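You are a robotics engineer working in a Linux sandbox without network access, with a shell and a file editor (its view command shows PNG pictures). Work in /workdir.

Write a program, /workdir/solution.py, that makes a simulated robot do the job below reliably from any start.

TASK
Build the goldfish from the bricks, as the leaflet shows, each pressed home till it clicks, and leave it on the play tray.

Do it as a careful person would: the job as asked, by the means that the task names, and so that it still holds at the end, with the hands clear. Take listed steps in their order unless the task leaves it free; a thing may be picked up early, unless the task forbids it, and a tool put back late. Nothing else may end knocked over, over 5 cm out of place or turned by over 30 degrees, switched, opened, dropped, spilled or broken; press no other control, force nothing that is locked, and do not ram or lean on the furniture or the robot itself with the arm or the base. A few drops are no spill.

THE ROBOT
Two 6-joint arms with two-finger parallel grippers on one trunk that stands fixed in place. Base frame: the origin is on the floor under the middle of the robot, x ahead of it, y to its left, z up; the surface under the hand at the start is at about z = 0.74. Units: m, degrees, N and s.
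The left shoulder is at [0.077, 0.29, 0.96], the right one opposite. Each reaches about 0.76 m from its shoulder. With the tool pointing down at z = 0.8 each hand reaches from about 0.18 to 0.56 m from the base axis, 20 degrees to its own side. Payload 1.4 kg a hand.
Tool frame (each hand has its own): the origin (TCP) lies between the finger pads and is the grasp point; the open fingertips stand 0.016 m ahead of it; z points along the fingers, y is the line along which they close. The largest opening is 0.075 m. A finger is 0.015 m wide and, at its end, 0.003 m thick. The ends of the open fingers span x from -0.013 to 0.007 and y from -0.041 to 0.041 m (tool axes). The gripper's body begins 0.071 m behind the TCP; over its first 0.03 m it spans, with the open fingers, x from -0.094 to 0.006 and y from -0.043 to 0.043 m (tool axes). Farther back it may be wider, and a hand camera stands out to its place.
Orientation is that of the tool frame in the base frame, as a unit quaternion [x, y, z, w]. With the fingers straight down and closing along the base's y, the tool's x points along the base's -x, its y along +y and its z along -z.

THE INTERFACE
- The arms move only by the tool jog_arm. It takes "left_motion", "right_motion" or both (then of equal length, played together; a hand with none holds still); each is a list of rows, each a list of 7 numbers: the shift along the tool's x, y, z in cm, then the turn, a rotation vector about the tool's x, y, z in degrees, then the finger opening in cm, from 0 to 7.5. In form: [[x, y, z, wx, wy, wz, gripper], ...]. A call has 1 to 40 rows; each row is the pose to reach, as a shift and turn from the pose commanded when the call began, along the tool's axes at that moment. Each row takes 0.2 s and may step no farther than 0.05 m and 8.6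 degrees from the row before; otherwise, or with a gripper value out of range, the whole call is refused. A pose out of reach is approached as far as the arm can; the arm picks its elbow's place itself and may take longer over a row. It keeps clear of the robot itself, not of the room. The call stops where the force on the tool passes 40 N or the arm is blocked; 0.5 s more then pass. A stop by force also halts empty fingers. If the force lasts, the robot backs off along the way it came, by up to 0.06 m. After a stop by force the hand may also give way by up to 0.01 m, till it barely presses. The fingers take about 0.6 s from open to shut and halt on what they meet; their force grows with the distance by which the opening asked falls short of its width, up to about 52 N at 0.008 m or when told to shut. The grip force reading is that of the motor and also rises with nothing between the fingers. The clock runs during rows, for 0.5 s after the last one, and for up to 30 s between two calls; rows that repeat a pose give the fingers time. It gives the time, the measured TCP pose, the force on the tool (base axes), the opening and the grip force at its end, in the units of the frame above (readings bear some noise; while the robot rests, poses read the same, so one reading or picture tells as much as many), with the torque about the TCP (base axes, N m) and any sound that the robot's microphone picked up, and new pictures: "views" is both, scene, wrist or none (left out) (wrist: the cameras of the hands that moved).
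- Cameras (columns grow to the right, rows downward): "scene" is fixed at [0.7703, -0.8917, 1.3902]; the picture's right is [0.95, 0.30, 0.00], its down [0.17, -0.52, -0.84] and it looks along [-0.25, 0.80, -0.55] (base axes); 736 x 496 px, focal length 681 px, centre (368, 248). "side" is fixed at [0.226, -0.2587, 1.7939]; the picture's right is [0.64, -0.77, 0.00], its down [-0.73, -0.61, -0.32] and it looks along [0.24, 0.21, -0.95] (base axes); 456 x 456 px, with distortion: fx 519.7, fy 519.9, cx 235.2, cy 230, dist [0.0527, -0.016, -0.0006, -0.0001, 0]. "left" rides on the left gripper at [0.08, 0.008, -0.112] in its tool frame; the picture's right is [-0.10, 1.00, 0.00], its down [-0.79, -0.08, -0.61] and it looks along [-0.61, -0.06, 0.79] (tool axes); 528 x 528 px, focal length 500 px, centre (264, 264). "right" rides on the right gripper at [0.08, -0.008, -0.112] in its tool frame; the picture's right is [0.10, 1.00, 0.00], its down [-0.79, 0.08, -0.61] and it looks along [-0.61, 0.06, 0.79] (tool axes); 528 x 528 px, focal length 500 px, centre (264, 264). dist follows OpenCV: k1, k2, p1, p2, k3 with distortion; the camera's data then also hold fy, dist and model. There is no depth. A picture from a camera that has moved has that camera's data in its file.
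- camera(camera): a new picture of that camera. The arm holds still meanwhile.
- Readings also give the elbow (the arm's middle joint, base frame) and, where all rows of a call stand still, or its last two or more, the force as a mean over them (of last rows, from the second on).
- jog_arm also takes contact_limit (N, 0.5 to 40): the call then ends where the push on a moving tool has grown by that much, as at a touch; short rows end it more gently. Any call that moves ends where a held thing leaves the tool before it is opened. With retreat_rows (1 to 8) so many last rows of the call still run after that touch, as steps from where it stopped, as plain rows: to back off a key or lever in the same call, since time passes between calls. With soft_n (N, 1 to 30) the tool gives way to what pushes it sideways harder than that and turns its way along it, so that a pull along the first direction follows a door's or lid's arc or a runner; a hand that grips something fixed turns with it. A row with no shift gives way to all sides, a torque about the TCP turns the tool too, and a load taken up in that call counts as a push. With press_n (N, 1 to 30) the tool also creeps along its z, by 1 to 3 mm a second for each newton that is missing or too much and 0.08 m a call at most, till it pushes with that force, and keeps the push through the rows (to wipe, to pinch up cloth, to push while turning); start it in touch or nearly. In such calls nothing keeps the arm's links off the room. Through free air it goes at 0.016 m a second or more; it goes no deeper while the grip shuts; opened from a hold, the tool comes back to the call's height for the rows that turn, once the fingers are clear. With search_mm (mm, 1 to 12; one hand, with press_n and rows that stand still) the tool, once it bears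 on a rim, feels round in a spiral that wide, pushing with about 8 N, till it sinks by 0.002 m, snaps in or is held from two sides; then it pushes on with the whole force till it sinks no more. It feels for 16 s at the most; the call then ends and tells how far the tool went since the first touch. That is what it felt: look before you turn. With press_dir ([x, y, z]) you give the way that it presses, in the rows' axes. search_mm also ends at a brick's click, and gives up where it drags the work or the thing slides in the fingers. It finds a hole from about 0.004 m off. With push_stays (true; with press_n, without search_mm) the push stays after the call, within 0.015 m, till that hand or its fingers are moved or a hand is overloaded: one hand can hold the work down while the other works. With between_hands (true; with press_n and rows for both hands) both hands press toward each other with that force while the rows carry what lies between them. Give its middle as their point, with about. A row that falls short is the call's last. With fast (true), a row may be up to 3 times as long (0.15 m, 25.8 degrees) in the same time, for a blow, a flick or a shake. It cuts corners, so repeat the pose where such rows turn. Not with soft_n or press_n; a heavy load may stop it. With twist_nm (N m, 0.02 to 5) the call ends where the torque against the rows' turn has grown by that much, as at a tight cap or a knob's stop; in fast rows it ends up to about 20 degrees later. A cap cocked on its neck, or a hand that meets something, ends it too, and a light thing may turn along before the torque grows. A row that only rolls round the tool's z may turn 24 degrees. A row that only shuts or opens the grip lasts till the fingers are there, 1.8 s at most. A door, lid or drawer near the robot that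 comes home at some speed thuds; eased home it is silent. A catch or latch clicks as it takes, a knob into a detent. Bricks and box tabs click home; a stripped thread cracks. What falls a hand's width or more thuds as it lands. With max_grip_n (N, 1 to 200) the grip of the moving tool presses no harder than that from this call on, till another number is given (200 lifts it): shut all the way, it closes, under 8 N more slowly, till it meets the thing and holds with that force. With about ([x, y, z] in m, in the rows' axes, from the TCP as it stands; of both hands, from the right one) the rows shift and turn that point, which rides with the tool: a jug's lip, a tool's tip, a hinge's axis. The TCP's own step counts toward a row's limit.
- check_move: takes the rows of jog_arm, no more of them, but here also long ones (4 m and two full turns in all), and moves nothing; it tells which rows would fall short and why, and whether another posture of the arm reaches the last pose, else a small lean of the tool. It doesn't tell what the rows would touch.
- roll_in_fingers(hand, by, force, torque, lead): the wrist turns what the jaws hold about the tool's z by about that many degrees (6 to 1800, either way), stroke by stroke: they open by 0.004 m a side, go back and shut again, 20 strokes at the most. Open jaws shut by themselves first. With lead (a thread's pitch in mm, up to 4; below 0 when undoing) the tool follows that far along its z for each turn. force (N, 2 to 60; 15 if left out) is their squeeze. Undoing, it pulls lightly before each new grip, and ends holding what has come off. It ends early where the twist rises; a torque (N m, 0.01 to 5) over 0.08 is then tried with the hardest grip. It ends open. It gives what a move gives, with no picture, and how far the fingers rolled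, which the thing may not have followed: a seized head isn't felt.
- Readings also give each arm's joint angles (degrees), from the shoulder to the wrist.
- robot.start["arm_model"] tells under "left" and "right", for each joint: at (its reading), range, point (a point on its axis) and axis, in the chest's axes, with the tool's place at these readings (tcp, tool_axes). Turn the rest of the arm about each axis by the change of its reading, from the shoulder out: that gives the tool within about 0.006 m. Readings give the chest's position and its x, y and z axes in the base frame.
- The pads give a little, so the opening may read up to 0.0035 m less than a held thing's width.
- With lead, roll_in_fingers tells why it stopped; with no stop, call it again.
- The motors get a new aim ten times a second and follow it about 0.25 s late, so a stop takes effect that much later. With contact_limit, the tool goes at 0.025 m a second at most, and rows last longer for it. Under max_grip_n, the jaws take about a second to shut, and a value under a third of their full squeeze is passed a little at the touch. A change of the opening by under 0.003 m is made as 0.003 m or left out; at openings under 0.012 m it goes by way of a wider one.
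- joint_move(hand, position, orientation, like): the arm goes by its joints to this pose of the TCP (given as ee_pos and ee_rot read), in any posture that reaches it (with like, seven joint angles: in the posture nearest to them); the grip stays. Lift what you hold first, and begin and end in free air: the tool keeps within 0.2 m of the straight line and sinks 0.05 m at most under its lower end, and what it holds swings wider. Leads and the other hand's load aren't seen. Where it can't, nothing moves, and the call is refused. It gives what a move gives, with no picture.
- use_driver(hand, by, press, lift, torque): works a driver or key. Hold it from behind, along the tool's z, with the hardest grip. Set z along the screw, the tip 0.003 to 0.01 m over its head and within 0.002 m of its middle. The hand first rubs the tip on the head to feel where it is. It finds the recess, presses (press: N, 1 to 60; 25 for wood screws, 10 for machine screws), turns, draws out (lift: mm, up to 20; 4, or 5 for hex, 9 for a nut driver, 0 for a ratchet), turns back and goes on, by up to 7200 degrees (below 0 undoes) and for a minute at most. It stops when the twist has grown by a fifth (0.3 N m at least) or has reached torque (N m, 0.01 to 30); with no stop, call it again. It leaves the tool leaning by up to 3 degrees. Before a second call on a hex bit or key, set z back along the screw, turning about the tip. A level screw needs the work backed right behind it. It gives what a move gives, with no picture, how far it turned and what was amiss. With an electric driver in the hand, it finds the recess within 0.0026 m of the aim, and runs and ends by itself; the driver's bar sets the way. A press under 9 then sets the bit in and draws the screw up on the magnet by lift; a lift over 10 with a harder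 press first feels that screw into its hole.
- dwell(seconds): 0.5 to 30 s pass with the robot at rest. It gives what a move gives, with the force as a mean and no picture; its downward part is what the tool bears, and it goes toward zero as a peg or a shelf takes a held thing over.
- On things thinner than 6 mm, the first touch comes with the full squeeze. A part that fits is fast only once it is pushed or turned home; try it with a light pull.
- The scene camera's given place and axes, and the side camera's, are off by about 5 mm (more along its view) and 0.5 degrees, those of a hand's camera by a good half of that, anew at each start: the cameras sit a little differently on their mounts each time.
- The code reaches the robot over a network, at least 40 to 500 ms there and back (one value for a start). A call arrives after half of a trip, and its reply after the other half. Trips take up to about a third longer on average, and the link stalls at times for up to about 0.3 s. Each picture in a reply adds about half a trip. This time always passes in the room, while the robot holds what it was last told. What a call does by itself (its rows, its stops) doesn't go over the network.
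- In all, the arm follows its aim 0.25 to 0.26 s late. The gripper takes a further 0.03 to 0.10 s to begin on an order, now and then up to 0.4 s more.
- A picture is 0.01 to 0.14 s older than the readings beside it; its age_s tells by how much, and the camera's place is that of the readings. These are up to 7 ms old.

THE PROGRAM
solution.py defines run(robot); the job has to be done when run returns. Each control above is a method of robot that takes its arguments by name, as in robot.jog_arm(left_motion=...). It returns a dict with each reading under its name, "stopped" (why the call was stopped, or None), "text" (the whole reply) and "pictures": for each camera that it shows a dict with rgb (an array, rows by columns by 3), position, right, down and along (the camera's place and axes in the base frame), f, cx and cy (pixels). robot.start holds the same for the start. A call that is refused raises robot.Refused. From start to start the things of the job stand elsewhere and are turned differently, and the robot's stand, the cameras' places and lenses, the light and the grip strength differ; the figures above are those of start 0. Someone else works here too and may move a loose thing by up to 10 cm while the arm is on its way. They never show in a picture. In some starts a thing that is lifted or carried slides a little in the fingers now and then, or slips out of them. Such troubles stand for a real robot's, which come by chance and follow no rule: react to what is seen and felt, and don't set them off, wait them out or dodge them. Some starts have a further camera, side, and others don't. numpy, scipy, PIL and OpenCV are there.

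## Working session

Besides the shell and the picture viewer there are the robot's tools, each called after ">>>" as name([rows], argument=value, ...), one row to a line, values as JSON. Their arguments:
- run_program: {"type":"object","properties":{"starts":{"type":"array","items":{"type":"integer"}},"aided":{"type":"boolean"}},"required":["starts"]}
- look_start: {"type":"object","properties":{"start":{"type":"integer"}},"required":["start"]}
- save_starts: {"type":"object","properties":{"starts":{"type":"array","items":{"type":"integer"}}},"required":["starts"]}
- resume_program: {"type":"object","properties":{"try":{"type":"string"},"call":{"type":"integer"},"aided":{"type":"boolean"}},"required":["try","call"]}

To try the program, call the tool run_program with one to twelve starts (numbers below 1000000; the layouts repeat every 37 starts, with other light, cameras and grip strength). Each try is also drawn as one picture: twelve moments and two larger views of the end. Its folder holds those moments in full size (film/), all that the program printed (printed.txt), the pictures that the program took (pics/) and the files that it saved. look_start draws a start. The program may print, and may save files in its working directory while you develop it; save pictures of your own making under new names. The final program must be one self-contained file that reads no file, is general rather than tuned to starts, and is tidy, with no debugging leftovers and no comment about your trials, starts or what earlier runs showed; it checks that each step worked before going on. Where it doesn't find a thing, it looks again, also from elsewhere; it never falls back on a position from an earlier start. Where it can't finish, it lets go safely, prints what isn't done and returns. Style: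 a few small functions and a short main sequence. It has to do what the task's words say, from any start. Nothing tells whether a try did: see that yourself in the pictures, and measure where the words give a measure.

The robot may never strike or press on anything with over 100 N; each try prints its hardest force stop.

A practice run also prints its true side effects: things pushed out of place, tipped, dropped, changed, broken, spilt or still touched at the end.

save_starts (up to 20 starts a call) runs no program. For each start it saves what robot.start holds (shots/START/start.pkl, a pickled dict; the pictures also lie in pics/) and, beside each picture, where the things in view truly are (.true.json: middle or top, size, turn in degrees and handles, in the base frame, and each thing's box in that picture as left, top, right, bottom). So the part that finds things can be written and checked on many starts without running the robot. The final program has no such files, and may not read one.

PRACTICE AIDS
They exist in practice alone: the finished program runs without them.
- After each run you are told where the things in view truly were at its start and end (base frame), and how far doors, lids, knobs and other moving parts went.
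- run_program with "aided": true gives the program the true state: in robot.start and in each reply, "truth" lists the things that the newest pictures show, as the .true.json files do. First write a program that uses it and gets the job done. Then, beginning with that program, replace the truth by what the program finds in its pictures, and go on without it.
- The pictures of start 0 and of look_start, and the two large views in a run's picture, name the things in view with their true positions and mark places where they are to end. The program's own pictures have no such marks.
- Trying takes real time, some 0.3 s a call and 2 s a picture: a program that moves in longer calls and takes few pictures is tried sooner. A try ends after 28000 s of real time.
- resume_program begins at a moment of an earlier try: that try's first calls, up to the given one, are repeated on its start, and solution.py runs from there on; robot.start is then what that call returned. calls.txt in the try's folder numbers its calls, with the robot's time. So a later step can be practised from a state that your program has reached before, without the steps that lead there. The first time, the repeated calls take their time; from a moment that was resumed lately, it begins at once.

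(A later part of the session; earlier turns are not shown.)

```bash
cd /workdir && cat src/a_geom.py src/b_vision.py src/b2_find.py
```

```text
"""Builds the brick goldfish on the blue base plate with two soft arms and their hand cameras."""
from contextlib import suppress
from functools import cache
from itertools import permutations, product

import cv2
import numpy as np
from numpy.linalg import inv, norm
from scipy.spatial.transform import Rotation

# ---------------------------------------------------------------- frames

UP = np.array([0.0, 0.0, 1.0])


def frame(rot=np.eye(3), pos=(0, 0, 0)):
    pose = np.eye(4)
    pose[:3, :3], pose[:3, 3] = rot, pos
    return pose


def turn(axes, degrees):
    return Rotation.from_euler(axes, degrees, degrees=True).as_matrix()


def flat(x, y, z, yaw=0.0):
    return frame(turn('z', yaw), (x, y, z))


def twist(step):
    return frame(Rotation.from_rotvec(step[3:]).as_matrix(), step[:3])


def untwist(pose):
    return np.r_[pose[:3, 3], Rotation.from_matrix(pose[:3, :3]).as_rotvec()]


def apply(pose, points):
    return points @ pose[:3, :3].T + pose[:3, 3]


def raised(pose, height):
    return flat(0, 0, height) @ pose


def yaw_of(pose):
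    return np.degrees(np.arctan2(pose[1, 0], pose[0, 0]))


def lean_of(pose):
    return np.degrees(np.arccos(np.clip(pose[2, 2], -1, 1)))


def unit(vector):
    return vector / norm(vector)


def wrap(angle, period=360.0):
    return (angle + period / 2) % period - period / 2


def segment(a, b, step=0.002):
    """Points on a straight edge, each with the edge's direction."""
    a, b = np.array(a, float), np.array(b, float)
    count = max(int(norm(b - a) / step), 1)
    along = (np.arange(count)[:, None] + 0.5) / count
    return np.hstack([a + along * (b - a), np.tile((b - a) / norm(b - a), (count, 1))])


def circle(x, y, z, radius, count):
    a = (np.arange(count) + 0.5) * 2 * np.pi / count
    return np.stack([x + radius * np.cos(a), y + radius * np.sin(a), z + 0 * a,
                     -np.sin(a), np.cos(a), 0 * a], 1)


# ---------------------------------------------------------------- bricks

PITCH, PLATE, SEAM, FACETED = 0.016, 0.0064, 0.00025, 0.983
STUD_HEIGHT, STUD_RADIUS, STUD_BORE = 0.004, 0.00468, 0.00288
WALL, TUBE_RADII = 0.0028, (0.0048, 0.0065)
TRAY_TOP, TRAY_HALF = 0.744, np.array([0.317, 0.137])


class Shape:
    """A kind of brick. Origin: the middle of its underside; a slope runs down toward +x."""

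    def __init__(self, colour, length, width, plates, form='box'):
        self.colour, self.form = colour, form
        self.name = f"{colour} {width}x{length} " + {'box': '', 'round': 'round ', 'slope': 'sloped '}[form] \
            + ('plate' if plates == 1 else 'brick')
        a, b, h = length * PITCH / 2 - SEAM, width * PITCH / 2 - SEAM, plates * PLATE
        a, b = (FACETED * a, FACETED * b) if form == 'round' else (a, b)
        self.height, self.extent = h, np.array([a, b, (h + STUD_HEIGHT) / 2])
        self.middle = self.extent * UP
        self.period = 360 if form == 'slope' else 180 if length > width else 90 if length > 1 else 30
        self.studs = np.array([((i - (length - 1) / 2) * PITCH, (j - (width - 1) / 2) * PITCH)
                               for i in range(1 if form == 'slope' else length) for j in range(width)])
        self.cylinders = np.array([(x, y, STUD_RADIUS, h, h + STUD_HEIGHT) for x, y in self.studs]
                                  + [(0, 0, a, 0, h)] * (form == 'round'))
        edges, planes = [], []
        if form == 'round':
            edges += [circle(0, 0, z, a, 24 * length) for z in (0, h)]
            self.corners = np.vstack(edges)[::3, :3]
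        else:
            front = [(a, PLATE), (PITCH - SEAM - a, h)] if form == 'slope' else [(a, h)]
            profile = [(-a, 0), (a, 0), *front, (-a, h)]
            planes += [(0, 1, 0, b), (0, -1, 0, b)]
            for (x0, z0), (x1, z1) in zip(profile, profile[1:] + profile[:1]):
                edges += [segment((x0, y, z0), (x1, y, z1)) for y in (-b, b)]
                edges.append(segment((x0, -b, z0), (x0, b, z0)))
                normal = np.array([z1 - z0, 0, x0 - x1]) / np.hypot(z1 - z0, x0 - x1)
                planes.append((*normal, normal @ (x0, 0, z0)))
            self.corners = np.array([(x, y, z) for x, z in profile for y in (-b, b)])
        for x, y in self.studs:
            edges += [circle(x, y, h + STUD_HEIGHT, STUD_RADIUS, 16), circle(x, y, h, STUD_RADIUS, 16),
                      circle(x, y, h + STUD_HEIGHT, STUD_BORE, 16)]
        self.edges, self.planes = np.vstack(edges), np.array(planes)
        tubes = [circle((i - length / 2) * PITCH, (j - width / 2) * PITCH, 0, radius, 16)
                 for i, j, radius in product(range(1, length), range(1, width), TUBE_RADII) if form != 'round']
        self.hollow = np.vstack([self.edges[self.edges[:, 2] == 0] * (1 - WALL / a, 1 - WALL / b, 1, 1, 1, 1), *tubes])

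    def outline(self, eye):
        """The fixed edges, and the flanks of the round parts as they show from `eye`."""
        x, y, radius, low, high = self.cylinders.T
        bearing = np.arctan2(eye[1] - y, eye[0] - x)
        spread = np.arccos(np.minimum(radius / np.hypot(eye[0] - x, eye[1] - y), 1))
        edges = [self.edges] + [self.hollow] * int(eye[2] < 0)
        for a in (bearing - spread, bearing + spread):
            for share in (np.arange(8) + 0.5) / 8:
                keep = (high - low > 0.005) | (int(share * 8) % 4 == 2)
                edges.append(np.stack([x + radius * np.cos(a), y + radius * np.sin(a),
                                       low + share * (high - low), 0 * a, 0 * a, 1 + 0 * a], 1)[keep])
        return np.vstack(edges)

    def hides(self, points, eye, grow):
        """Which of the points this brick, grown by `grow`, covers as seen from `eye`."""
        ray, (x, y, radius, low, high) = eye - points + 1e-9, self.cylinders.T
        dx, dy = points[:, :1] - x, points[:, 1:2] - y
        a, b = ray[:, :1] ** 2 + ray[:, 1:2] ** 2, dx * ray[:, :1] + dy * ray[:, 1:2]
        root = np.sqrt(np.maximum(b * b - a * (dx * dx + dy * dy - (radius + grow) ** 2), 0))
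        below, above = (low - grow - points[:, 2:]) / ray[:, 2:], (high + grow - points[:, 2:]) / ray[:, 2:]
        enter = np.maximum((-b - root) / a, np.minimum(below, above)).clip(0)
        leave = np.minimum((-b + root) / a, np.maximum(below, above)).clip(None, 1)
        hidden = (enter < leave).any(1)
        if len(self.planes):
            rate = ray @ self.planes[:, :3].T
            cross = (self.planes[:, 3] + grow - points @ self.planes[:, :3].T) / rate
            hidden |= np.where(rate < 0, cross, 0).max(1).clip(0) < np.where(rate > 0, cross, 1).min(1).clip(None, 1)
        return hidden

    def touches(self, points, grow):
        """Whether any of the points lies in this brick, grown by `grow`."""
        points = points[(np.abs(points - self.middle) < self.extent + grow).all(1)]
        if not len(points):
            return False
        x, y, radius, low, high = self.cylinders.T
        inside = (np.hypot(points[:, :1] - x, points[:, 1:2] - y) < radius + grow) \
            & (points[:, 2:] > low - grow) & (points[:, 2:] < high + grow)
        return inside.any() or (len(self.planes) > 0
                                and (points @ self.planes[:, :3].T < self.planes[:, 3] + grow).all(1).any())


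def squared(pose):
    """The pose without its lean, if that is slight."""
    return flat(*pose[:3, 3], yaw_of(pose)) if lean_of(pose) < 5 else pose


def on_table(pose):
    return flat(*pose[:2, 3], TRAY_TOP, yaw_of(pose))


def spins(shape, pose):
    """All poses in which the brick looks the same."""
    return np.array([pose @ flat(0, 0, 0, yaw) for yaw in range(0, 360, shape.period)])


BASE = Shape('blue', 10, 6, 1)
ORANGE_SLOPE = Shape('orange', 2, 2, 3, 'slope')
EYE = Shape('black', 1, 1, 3, 'round')


def seat(column, level, yaw=0.0, row=3.0):
    """A place on the base plate: the brick's middle in studs from the corner, its underside in plates."""
    return flat((column - 5) * PITCH, (row - 3) * PITCH, (level + 1) * PLATE, yaw)


LEAFLET = [
    (Shape('green', 2, 2, 3, 'round'), seat(2, 0)),
    (Shape('light blue', 3, 2, 3), seat(5.5, 0)),
    (Shape('green', 2, 2, 1, 'round'), seat(2, 3)),
    (Shape('white', 4, 2, 1), seat(5, 3)),
    (Shape('orange', 4, 2, 3), seat(3, 4)),
    (Shape('orange', 3, 2, 3), seat(6.5, 4)),
    (Shape('yellow', 4, 2, 1), seat(5, 7, 90)),
    (Shape('orange', 4, 2, 1), seat(2, 7)),
    (Shape('orange', 3, 2, 1), seat(7.5, 7)),
    (ORANGE_SLOPE, seat(3, 8, 180)),
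    (Shape('orange', 2, 2, 3), seat(5, 8)),
    (Shape('red', 2, 2, 3, 'slope'), seat(1, 8)),
    (Shape('white', 2, 1, 3), seat(6.5, 8, 90)),
    (EYE, seat(7.5, 8, row=2.5)),
    (EYE, seat(7.5, 8, row=3.5)),
    (Shape('red', 3, 2, 3, 'slope'), seat(4.5, 11, 180)),
    (ORANGE_SLOPE, seat(7, 11)),
]


# ---------------------------------------------------------------- fitting outlines to pictures

# A finger's rim in tool axes, y counted outward from its inner face: up the flared side, over the tip, down its back.
FINGER = np.array([(-28.5, 0.5, -10), (-6.6, 0.1, 15.9), (4.8, 0.1, 16), (5.5, 2.6, 16),
                   (5.7, 7.45, -11.4), (6.2, 14.7, -30)]) / 1000
FINGER_ROOT = np.array([(6.5, 30, -56), (-67, 30, -56), (-67, 0, -56), (6.5, 0, -56)]) / 1000
GRIPPER_ROW = 400
LOOSE, HELD, LYING = [0.01] * 3 + [0.1] * 3, [0.003] * 3 + [0.04] * 3, [0.01, 0.01, 0.005, 0.03, 0.03, 0.15]
ACROSS_SIGHT = [0.003, 0.003, 0.00002, 0.0005, 0.0005, 0.04]
DEPTHS = (0.96, 1, 1.04)


def merit_of(hit):
    return hit[1]


def finger(points, opening, side):
    return (points + (0, opening / 2, 0)) * (1, side, 1)


def camera_pose(picture):
    axes = np.stack([picture['right'], picture['down'], picture['along']], 1)
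    return frame(Rotation.from_matrix(axes).as_matrix(), picture['position'])


def sample(image, pixels):
    pixels = pixels.astype(np.float32)
    return cv2.remap(image, pixels[..., 0], pixels[..., 1], cv2.INTER_LINEAR)


class View:
    """A picture with its camera's pose, its colour gradients and the part of it that isn't covered."""

    def __init__(self, picture, pose=None):
        self.rgb, self.focal = np.ascontiguousarray(picture['rgb']), picture['f']
        self.centre = np.array([picture['cx'], picture['cy']]) - 0.5
        self.pose = camera_pose(picture) if pose is None else pose
        light = cv2.GaussianBlur(np.log(self.rgb.astype(np.float32) + 20), (0, 0), 0.9)
        self.gx, self.gy = cv2.Sobel(light, -1, 1, 0, scale=1 / 8), cv2.Sobel(light, -1, 0, 1, scale=1 / 8)
        self.free = np.zeros(self.rgb.shape[:2], np.uint8)
        self.free[4:-4, 4:-4] = 1
        self.slants = None

    def pixels(self, points):
        """Where points given in the camera's axes show."""
        return points[..., :2] / np.maximum(points[..., 2:], 0.01) * self.focal + self.centre

    def show(self, points):
        return self.pixels(apply(inv(self.pose), points))

    def ray(self, pixel):
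        return self.pose[:3, :3] @ np.r_[(pixel - self.centre) / self.focal, 1]

    def grounded(self, pose):
        """The pose moved along the line of sight till it lies flat on the tray."""
        ray = (pose - self.pose)[:3, 3]
        return on_table(frame(pos=ray * (TRAY_TOP - pose[2, 3]) / ray[2]) @ pose)

    def cover_hand(self, mount, opening):
        self.free[GRIPPER_ROW:] = 0
        for side in (1, -1):
            for piece in (FINGER[:5], np.r_[FINGER[[0, 4, 5]], FINGER_ROOT]):
                corners = self.pixels(apply(inv(mount), finger(piece, opening, side)))
                hull = cv2.convexHull(np.round(corners).astype(np.int32))
                cv2.fillConvexPoly(self.free, hull, 0)
                cv2.polylines(self.free, [hull], True, 0, 7)

    def edge_maps(self):
        """For eight directions, how clearly an edge facing that way runs through each pixel."""
        if self.slants is None:
            maps = []
            for angle in np.arange(8, dtype=np.float32) * np.float32(np.pi / 8):
                c, s = np.cos(angle), np.sin(angle)
                clear = (norm(self.gx * c + self.gy * s, axis=2) - norm(self.gx * s - self.gy * c, axis=2)).clip(0)
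                maps.append(np.where(self.free, cv2.GaussianBlur(clear / (clear + 0.03), (0, 0), 1.2), 0.1))
            self.slants = np.array(maps, np.float32)
        return self.slants


def visible_edges(view, parts, pose, others=()):
    """Edge points of the parts, in the axes of `pose`, that neither they nor the others hide."""
    eye, edges = apply(inv(pose), view.pose[:3, 3]), []
    for shape, place in parts:
        own = shape.outline(apply(inv(place), eye))
        edges.append(np.hstack([apply(place, own[:, :3]), own[:, 3:] @ place[:3, :3].T]))
    edges = np.vstack(edges)
    edges = edges[sample(view.free, view.show(apply(pose, edges[:, :3]))[None])[0] > 0]
    screens = [(shape, inv(place), -0.0002) for shape, place in parts]
    for shape, into, grow in screens + [(shape, inv(place) @ pose, 0.001) for shape, place in others]:
        edges = edges[~shape.hides(apply(into, edges[:, :3]), apply(into, eye), grow)]
    return edges


def project(view, edges, pose):
    into = inv(view.pose) @ pose
    points = apply(into, edges[:, :3])
    pixels = view.pixels(points)
    along = view.pixels(points + 1e-4 * edges[:, 3:] @ into[:3, :3].T) - pixels
    return points, pixels, along[:, ::-1] * (1, -1) / (norm(along, axis=1)[:, None] + 1e-12)


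def nearest_edges(view, pixels, normals, spread):
    """How far along each normal the picture has a like edge, and how well that one agrees."""
    offsets = np.arange(-np.ceil(2.5 * spread) - 1, np.ceil(2.5 * spread) + 1.01, 0.5)
    spots = pixels[:, None] + offsets[:, None] * normals[:, None]
    gx, gy = sample(view.gx, spots), sample(view.gy, spots)
    nx, ny = normals.astype(np.float32).T[:, :, None, None]
    across, along = norm(gx * nx + gy * ny, axis=2), norm(gx * ny - gy * nx, axis=2)
    clear = (across - along).clip(0)[:, 1:-1]
    peak = (across[:, 1:-1] >= across[:, :-2]) & (across[:, 1:-1] > across[:, 2:])
    merit = peak * clear / (clear + 0.05) * np.exp(-0.5 * (offsets[1:-1] / spread) ** 2)
    rows, best = np.arange(len(pixels)), merit.argmax(1)
    a, b, c = (across[rows, best + k] for k in range(3))
    return offsets[best + 1] + 0.25 * np.clip((a - c) / (a - 2 * b + c - 1e-9), -1, 1), merit[rows, best]


def snap(view, edges_at, pose, doubt, prior=None, spreads=(3, 3, 2, 2, 1.5, 1.5, 1, 1, 1, 1)):
    """Pulls a pose onto the picture's edges. `doubt`: how far it may be from the prior (m, rad; own axes)."""
    prior, stiffness = pose if prior is None else prior, np.diag(np.asarray(doubt, float) ** -2)
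    for count, spread in enumerate(spreads):
        if count % 4 == 0:
            edges = edges_at(pose)
        if len(edges) < 20:
            return pose, 0.0
        points, pixels, normals = project(view, edges, pose)
        shift, weight = nearest_edges(view, pixels, normals, spread)
        pull = np.c_[normals, -(normals * points[:, :2]).sum(1) / points[:, 2]] * view.focal / points[:, 2:]
< truncated lines 335-347 >
...((0, 0), (reach, reach), (reach, reach)), constant_values=0.1)
    slants = np.round(np.arctan2(normals[:, 1], normals[:, 0]) / np.pi * 8).astype(int) % 8
    size, total = 2 * reach + 1, 0
    for (x, y), slant in zip(np.round(pixels).astype(int).clip(0, np.array(view.free.shape[::-1]) - 1), slants):
        total = total + maps[slant, y:y + size, x:x + size]
    y, x = np.unravel_index(total.argmax(), total.shape)
    shift = view.pose[:3, :2] @ (x - reach, y - reach) * points[:, 2].mean() / view.focal
    return frame(pos=shift) @ pose, float(total[y, x]) / len(pixels)


def fit(view, parts, pose, doubt, others=(), reach=0, yaws=(0,), depths=(1,)):
    """The pose of a group of bricks near the given one, and how well the picture agrees (0 to 1)."""
    def edges_at(place):
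        return visible_edges(view, parts, place, others)

    start = pose
    if reach:
        eye = view.pose[:3, 3]
        guesses = [frame(pos=(pose[:3, 3] - eye) * (depth - 1)) @ pose @ flat(0, 0, 0, yaw)
                   for yaw in yaws for depth in depths]
        start = max((slide(view, edges_at(guess), guess, reach) for guess in guesses), key=merit_of)[0]
    return snap(view, edges_at, start, doubt, prior=pose)


def alone(shape):
    return [(shape, np.eye(4))]


def calibrate(view, tool, opening):
    """The camera's true place on the hand, from where the fingers show in its picture."""
    rims = [finger(FINGER, opening, side) for side in (1, -1)]
    edges = np.vstack([segment(a, b, 0.001) for rim in rims for a, b in zip(rim, rim[1:])])
    guesses = [frame(pos=view.pose[:3, 2] * depth) @ tool for depth in np.arange(-3, 4) * 0.003]
    start = max((slide(view, edges, guess, 30) for guess in guesses), key=merit_of)[0]
    seen, merit = snap(view, lambda _: edges, start, [0.003] * 3 + [0.004] * 3, prior=tool)
    return inv(seen) @ view.pose, merit


# ---------------------------------------------------------------- finding things

# Range of hue and least saturation, with the tray taken as neutral grey.
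HUES = {'red': (-15, 12, 0.4), 'orange': (12, 32, 0.48), 'yellow': (32, 55, 0.58), 'green': (95, 165, 0.25),
        'light blue': (175, 212, 0.2), 'blue': (212, 245, 0.3)}
PATCHY = ('white', 'black')  # Shade or glare makes parts of these look like the tray.
TRAY_CORNERS = np.array([(1, 1, 0), (-1, 1, 0), (-1, -1, 0), (1, -1, 0)]) * (*TRAY_HALF, 0)
HOPS = [flat(i * PITCH, j * PITCH, 0) for i, j in product((0, -1, 1), repeat=2)]


class Brick:
    """A loose brick, with how surely it was recognised."""

    def __init__(self, shape, pose, score=1.0):
        self.shape, self.pose, self.score = shape, pose, score

    def astray(self):
        return lean_of(self.pose) > 10 or self.pose[2, 3] > TRAY_TOP + 0.006


def from_above(view):
    """The picture as a camera straight over the table would show things that lie on it."""
    size, height, focal = np.array([400, 240]), 10.0, 2500.0
    pose = frame(np.array([[0, 1, 0], [1, 0, 0], [0, 0, -1]]), (0.5, 0, TRAY_TOP + height))
    corners = apply(flat(0.5, 0, TRAY_TOP), TRAY_CORNERS)
    wanted = apply(inv(pose), corners)[:, :2] / height * focal + size / 2 - 0.5
    warp = cv2.getPerspectiveTransform(np.float32(view.show(corners)), np.float32(wanted))
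    rgb = cv2.warpPerspective(cv2.GaussianBlur(view.rgb, (0, 0), 0.7), warp, size, borderMode=cv2.BORDER_REPLICATE)
    above = View({'rgb': rgb, 'f': focal, 'cx': size[0] / 2, 'cy': size[1] / 2}, pose)
    above.free = cv2.warpPerspective(view.free, warp, size)
    return above


def find_tray(view):
    """The tray's pose, its y axis pointing away from the robot, and how clearly its rim shows."""
    above = from_above(view)
    rim = np.vstack([segment(a, b, 0.008) for a, b in zip(TRAY_CORNERS, np.roll(TRAY_CORNERS, 1, 0))])
    hits = (slide(above, rim, flat(0.5, 0, TRAY_TOP, yaw), 80) for yaw in np.arange(-150, -30, 1.0))
    return max(hits, key=merit_of)


def silhouette(view, points, grow=0):
    mask, hull = np.zeros_like(view.free), cv2.convexHull(np.round(view.show(points)).astype(np.int32))
    cv2.fillConvexPoly(mask, hull, 1)
    return cv2.polylines(mask, [hull], True, 1, 2 * grow + 1)


def colour_masks(view, tray):
    """For each brick colour, the pixels that have it."""
    rgb = cv2.GaussianBlur(view.rgb, (0, 0), 1)
    grid = np.mgrid[-0.9:0.9:60j, -0.85:0.85:25j, 0:1].reshape(3, -1).T * (*TRAY_HALF, 0)
    spots = view.show(apply(tray, grid))[None]
    shades = sample(rgb, spots)[sample(view.free, spots) > 0] + 1.0
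    shades = shades[shades.max(1) < 1.6 * shades.min(1)]
    grey = np.median(shades, 0) if len(shades) > 10 else np.array([155, 143, 131])
    hue, saturation, value = cv2.split(cv2.cvtColor((rgb / grey).astype(np.float32), cv2.COLOR_RGB2HSV))
    hue = (hue + 60) % 360 - 60
    masks = {name: (low < hue) & (hue <= high) & (saturation > least) for name, (low, high, least) in HUES.items()}
    neutral = ((saturation < 0.2) & (view.free > 0)).astype(np.float32)
    window = (int(30 / max(view.pose[2, 3] - TRAY_TOP, 0.1)),) * 2
    around = cv2.blur(value * neutral, window) / (cv2.blur(neutral, window) + 1e-6)
    masks['white'] = (saturation < 0.17) & (value > 1.17 * around)
    masks['black'] = (saturation < 0.4) & (value < 0.58 * around)
    masks = {name: cv2.morphologyEx(np.uint8(mask) & view.free, cv2.MORPH_OPEN, np.ones((3, 3)))
             for name, mask in masks.items()}
    return {name: cv2.morphologyEx(mask, cv2.MORPH_CLOSE, np.ones((7, 7) if name in PATCHY else (3, 3)))
            for name, mask in masks.items()}


def overlays(view, blob, shape, rotations, floor=TRAY_TOP, veiled=0):
    """For each rotation, the brick's pose on the floor that covers the blob best, and the share of it explained."""
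    left, top, width, height = cv2.boundingRect(blob)
    eye, pad = view.pose[:3, 3], max(width, height, 100) // 2
    field = np.where(blob, 1, (veiled - 1.0) * (0.1 if shape.colour in PATCHY else 1)) * view.free
    field = np.pad(np.float32(field), pad)[top:top + height + 2 * pad, left:left + width + 2 * pad]

    def under(pixel, rotation):
        ray, level = view.ray(pixel), floor + np.abs(rotation[2]) @ shape.extent
        return frame(rotation, eye + ray * (level - eye[2]) / min(ray[2], -0.05) - rotation @ shape.middle)

    middle = np.array([left + width / 2, top + height / 2])
    for rotation in rotations:
        corners = view.show(apply(under(middle, rotation), shape.corners))
        size = np.ceil(np.ptp(corners, axis=0)[::-1]).astype(int) + 1
        if (size <= field.shape).all():
            stamp = np.zeros(size, np.float32)
            cv2.fillConvexPoly(stamp, cv2.convexHull(np.round(corners - corners.min(0)).astype(np.int32)), 1)
            _, best, _, spot = cv2.minMaxLoc(cv2.matchTemplate(field, stamp, cv2.TM_CCORR))
            yield best / blob.sum(), under(middle + spot + (left - pad, top - pad) - corners.min(0), rotation)


def accounted(view, blob, shape, pose):
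    """The share of the picture's edges, where the brick covers the blob, that are the brick's."""
    edges, off = visible_edges(view, alone(shape), pose), np.ones_like(blob)
    ends = [view.show(apply(pose, edges[:, :3] + along * edges[:, 3:])) for along in (-0.0011, 0.0011)]
    cv2.polylines(off, list(np.round(np.stack(ends, 1)).astype(np.int32)), False, 0)
    patch = cv2.dilate(blob & silhouette(view, apply(pose, shape.edges[:, :3]), 3), np.ones((5, 5))) > 0
    strength = view.edge_maps()[:, patch].max(0) ** 2
    return strength @ np.exp(-cv2.distanceTransform(off, cv2.DIST_L2, 3)[patch] ** 2 / 8) / (strength.sum() + 1e-6)


def explain(view, blob, guesses, thorough=False):
    """The likeliest brick, or None, given guesses of how much of a blob a shape explains at a pose."""
    guesses = sorted((guess for guess in guesses if guess[0] > 0.15), key=lambda guess: -guess[0])
    bricks, (tried, fitted) = [], (600, 20) if thorough else (48, 6)
    guesses = [(*slide(view, visible_edges(view, alone(shape), pose), pose, 16 if shape.colour in PATCHY else 6),
                share, shape) for share, pose, shape in guesses[:tried] if share > guesses[0][0] - 0.3]
    for pose, _, share, shape in sorted(guesses, key=lambda guess: -guess[1] * (guess[2] + 0.5))[:fitted]:
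        pose, merit = fit(view, alone(shape), pose, LOOSE if thorough else [0.004] * 3 + [0.015, 0.015, 0.1])
        bricks.append(Brick(shape, pose, merit and merit * (share + 0.5) * accounted(view, blob, shape, pose) / 0.8))
    return max(bricks, key=lambda brick: brick.score, default=None)


def upright(shape):
    return [turn('z', yaw) for yaw in np.arange(0, shape.period, {EYE: 360, BASE: 3}.get(shape, 7.5))]


@cache
def tumbled(shape):
    """Rotations, about 15 degrees apart, for all the ways in which a brick may have come to lie."""
    found = []
    for lean in range(0, 181, 15):
        count = 1 if shape is EYE else max(round(shape.period / 90 * np.ceil(5.9 * np.sin(np.radians(lean % 180)))), 1)
        found += [(yaw, lean, spin * shape.period / count) for yaw in range(0, 360, 12) for spin in range(count)]
    return turn('ZYZ', found)


def blobs_of(view, mask):
    """The patches of a mask that show whole."""
    for contour in cv2.findContours(mask, cv2.RETR_EXTERNAL, cv2.CHAIN_APPROX_SIMPLE)[0]:
        blob = cv2.drawContours(np.zeros_like(mask), [contour], 0, 1, -1)
        if blob.sum() > 60 and (cv2.dilate(blob, np.ones((9, 9))) > view.free).sum() <= 25:
            yield blob


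def detect(view, mask, shapes):
    """The bricks of these shapes that a colour's mask shows upright on the table."""
    bricks, blobs = [], list(blobs_of(view, mask))
    while blobs and shapes:
        blob = blobs.pop()
        guesses = [(*guess, shape) for shape in shapes for guess in overlays(view, blob, shape, upright(shape))]
        brick = explain(view, blob, guesses)
        if brick and brick.score > 0.52:
            bricks.append(brick)
            rest = np.uint8(blob > silhouette(view, apply(brick.pose, brick.shape.corners), 4))
            if 0.25 < rest.sum() / blob.sum() < 0.85:
                blobs += blobs_of(view, rest)
    return bricks


def detect_stray(view, mask, shape, things):
    """What a colour's mask shows of a brick that lies any way round, on the table or on the known things."""
    veiled, eye = np.zeros_like(mask), view.pose[:3, 3]
    for other, pose in things:
        outline = silhouette(view, apply(pose, other.edges[:, :3]), 3) * (other is not BASE)
        alike = other.colour == shape.colour or (mask & outline).sum() > 0.5 * (view.free & outline).sum()
        veiled, mask = veiled | outline, mask & (1 - outline * alike)
    for blob in blobs_of(view, cv2.morphologyEx(mask, cv2.MORPH_OPEN, np.ones((5, 5)))):
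        ray = view.ray(cv2.findNonZero(blob).mean((0, 1)))
        way = [eye + ray * (level - eye[2]) / min(ray[2], -0.05) for level in TRAY_TOP + np.arange(0.12, 0.02, -0.018)]
        floors = [point[2] - shape.extent[2] for point in way if not clear_of(things, point[None], 0.018)]
        guesses = [(*guess, shape) for floor in [TRAY_TOP] + floors
                   for guess in overlays(view, blob, shape, tumbled(shape), floor, veiled)]
        brick = explain(view, blob, guesses, thorough=True)
        if brick and brick.score > 0.58:
            yield brick


def likeness(view, masks, parts, pose, others=(), fuss=1):
    """The share of the picture that has the colour which the parts give it, less `fuss` times the share that hasn't."""
    votes, neutral = np.zeros(view.free.shape, np.int8), 1 - np.max([masks[colour] for colour in HUES], axis=0)
    masks = {**masks, **dict.fromkeys(PATCHY, neutral), 'light blue': masks['light blue'] | masks['blue']}
    for shape, place in parts:
        covered = silhouette(view, apply(pose @ place, shape.corners)) > 0
        np.copyto(votes, masks[shape.colour].view(np.int8) * (1 + fuss) - fuss, where=covered)
    for shape, place in others:
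        votes[silhouette(view, apply(place, shape.edges[:, :3])) > 0] = 0
    return (votes * view.free).mean()


def fit_brick(view, shape, pose, doubt, others, **search):
    """Like `fit`, for one brick that may lie well off the pose. Its edges fit fairly well a stud beside it, too."""
    hit = fit(view, alone(shape), pose, doubt, others, **search)
    beside = [fit(view, alone(shape), hit[0] @ hop, doubt, others, 8) for hop in HOPS[1:] if shape is not EYE]
    return max([hit, *beside], key=merit_of)


def fit_model(view, masks, parts, guess, others=(), trust=0.7):
    """Like `fit`, for the base plate with its bricks. Edges fit about as well a stud farther on, so colours decide."""
    pose, merit = fit(view, parts, guess, LOOSE, others, 30, (-3, 0, 3))
    for _ in range(6):
        hop = max(HOPS, key=lambda hop: likeness(view, masks, parts, pose @ hop, others)
                  - trust * norm((pose @ hop - guess)[:2, 3]))
        if hop is HOPS[0]:
            break
        hit = fit(view, parts, pose @ hop, LOOSE, others, 6)
        if hit[1] < 0.97 * merit:
            break
        pose, merit = hit
    return pose, merit


def cast_about(view, parts, guess, others):
    """The pose of the model that fits best within about a stud and some degrees of the guess."""
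    edges, thirds = visible_edges(view, parts, guess, others), np.array([-1, 0, 1]) * PITCH / 3
    starts = [slide(view, edges, guess @ flat(*change), 24)
              for change in product(thirds, thirds, (-0.004, 0, 0.004), (-2, 0, 2))]
    hits = [fit(view, parts, start, LOOSE, others, 6) for start, _ in sorted(starts, key=merit_of)[-5:]]
    return max(hits, key=merit_of)[0]


def blue_places(view, masks, tray):
    """The poses at which the base plate would best cover the blue that shows on the tray."""
    blue = masks['blue'] & silhouette(view, apply(tray, TRAY_CORNERS * (1.2, 1.4, 1)))
    count, labels = cv2.connectedComponents(cv2.dilate(blue, np.ones((15, 15))))
    sizes = np.bincount(labels[blue > 0], minlength=count)
    if sizes.max() < 300:
        return []
    points = cv2.findNonZero(blue & (sizes[labels] > 0.2 * sizes.max()))
    blob = cv2.fillConvexPoly(np.zeros_like(blue), cv2.convexHull(points), 1)
    return [pose for _, pose in sorted(overlays(view, blob, BASE, upright(BASE)), key=lambda guess: -guess[0])[:2]]


def find_model(view, tray, parts, last, others=()):
    """Like `fit_model`, but the model may stand anywhere on the tray, facing roughly as it last did."""
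    masks = colour_masks(view, tray)
    guesses = [max(spins(BASE, place), key=lambda pose: pose[:3, 0] @ last[:3, 0])
               for place in blue_places(view, masks, tray)]
    hits = [fit_model(view, masks, parts, guess, others, trust=0) for guess in guesses]
    near = fit_model(view, masks, parts, cast_about(view, parts, last, others), others, trust=0.2)
    return max([near, *hits],
               key=lambda hit: (hit[1] + 0.04 * (hit is near)) * likeness(view, masks, parts, hit[0], others))
```

```bash
cd /workdir && cat > dev/contact.py <<'E'
import sys,glob,cv2,numpy as np,os
run=sys.argv[1]; a,b=int(sys.argv[2]),int(sys.argv[3]); cols=int(sys.argv[4]) if len(sys.argv)>4 else 6
w=1500//cols
fs=[f for f in sorted(glob.glob(f'/workdir/runs/{run}/pics/*.png')) if a<=int(os.path.basename(f).split('_')[0])<=b]
t=[]
for f in fs:
    im=cv2.imread(f)
    if im.shape[0]==528: im=im[:420]
    im=cv2.resize(im,(w,int(w*420/528)),interpolation=cv2.INTER_AREA)
    t.append(cv2.putText(im,os.path.basename(f)[:5],(3,14),0,.5,(255,255,255),1))
while len(t)%cols: t.append(np.zeros_like(t[0]))
cv2.imwrite('/workdir/dev/contact.png',np.vstack([np.hstack(t[i:i+cols]) for i in range(0,len(t),cols)]))
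print(len(fs))
E
python dev/contact.py 049_start792 251 326 6
```

```text
52
```

View /workdir/dev/contact.png

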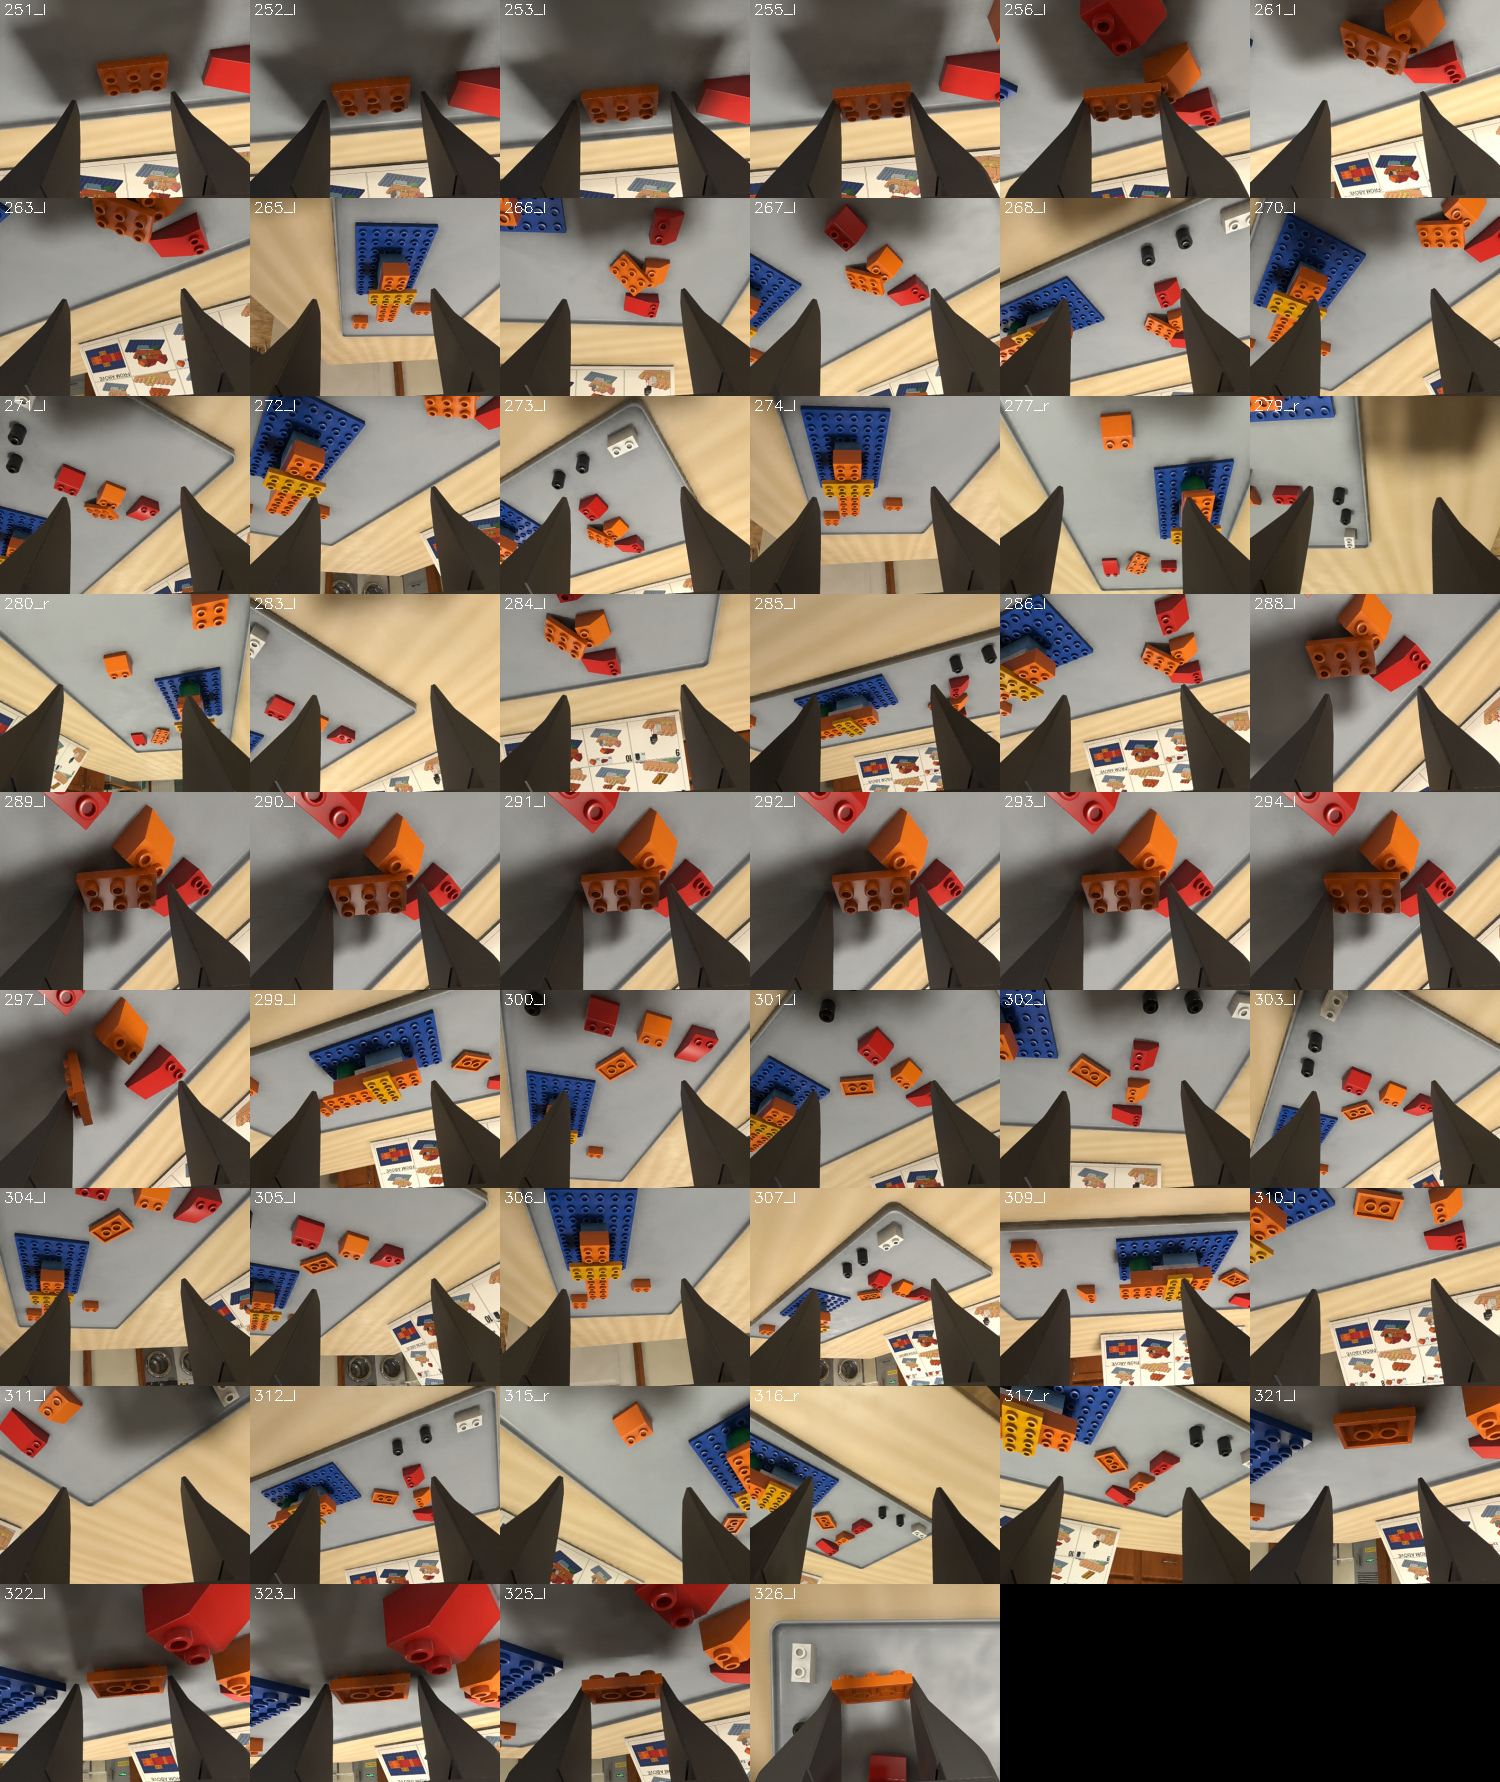

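```bash
cd /workdir && python dev/contact.py 049_start792 205 250 6 && cp dev/contact.png dev/contact1.png && python dev/contact.py 049_start792 325 385 6
```

```text
29
42
```

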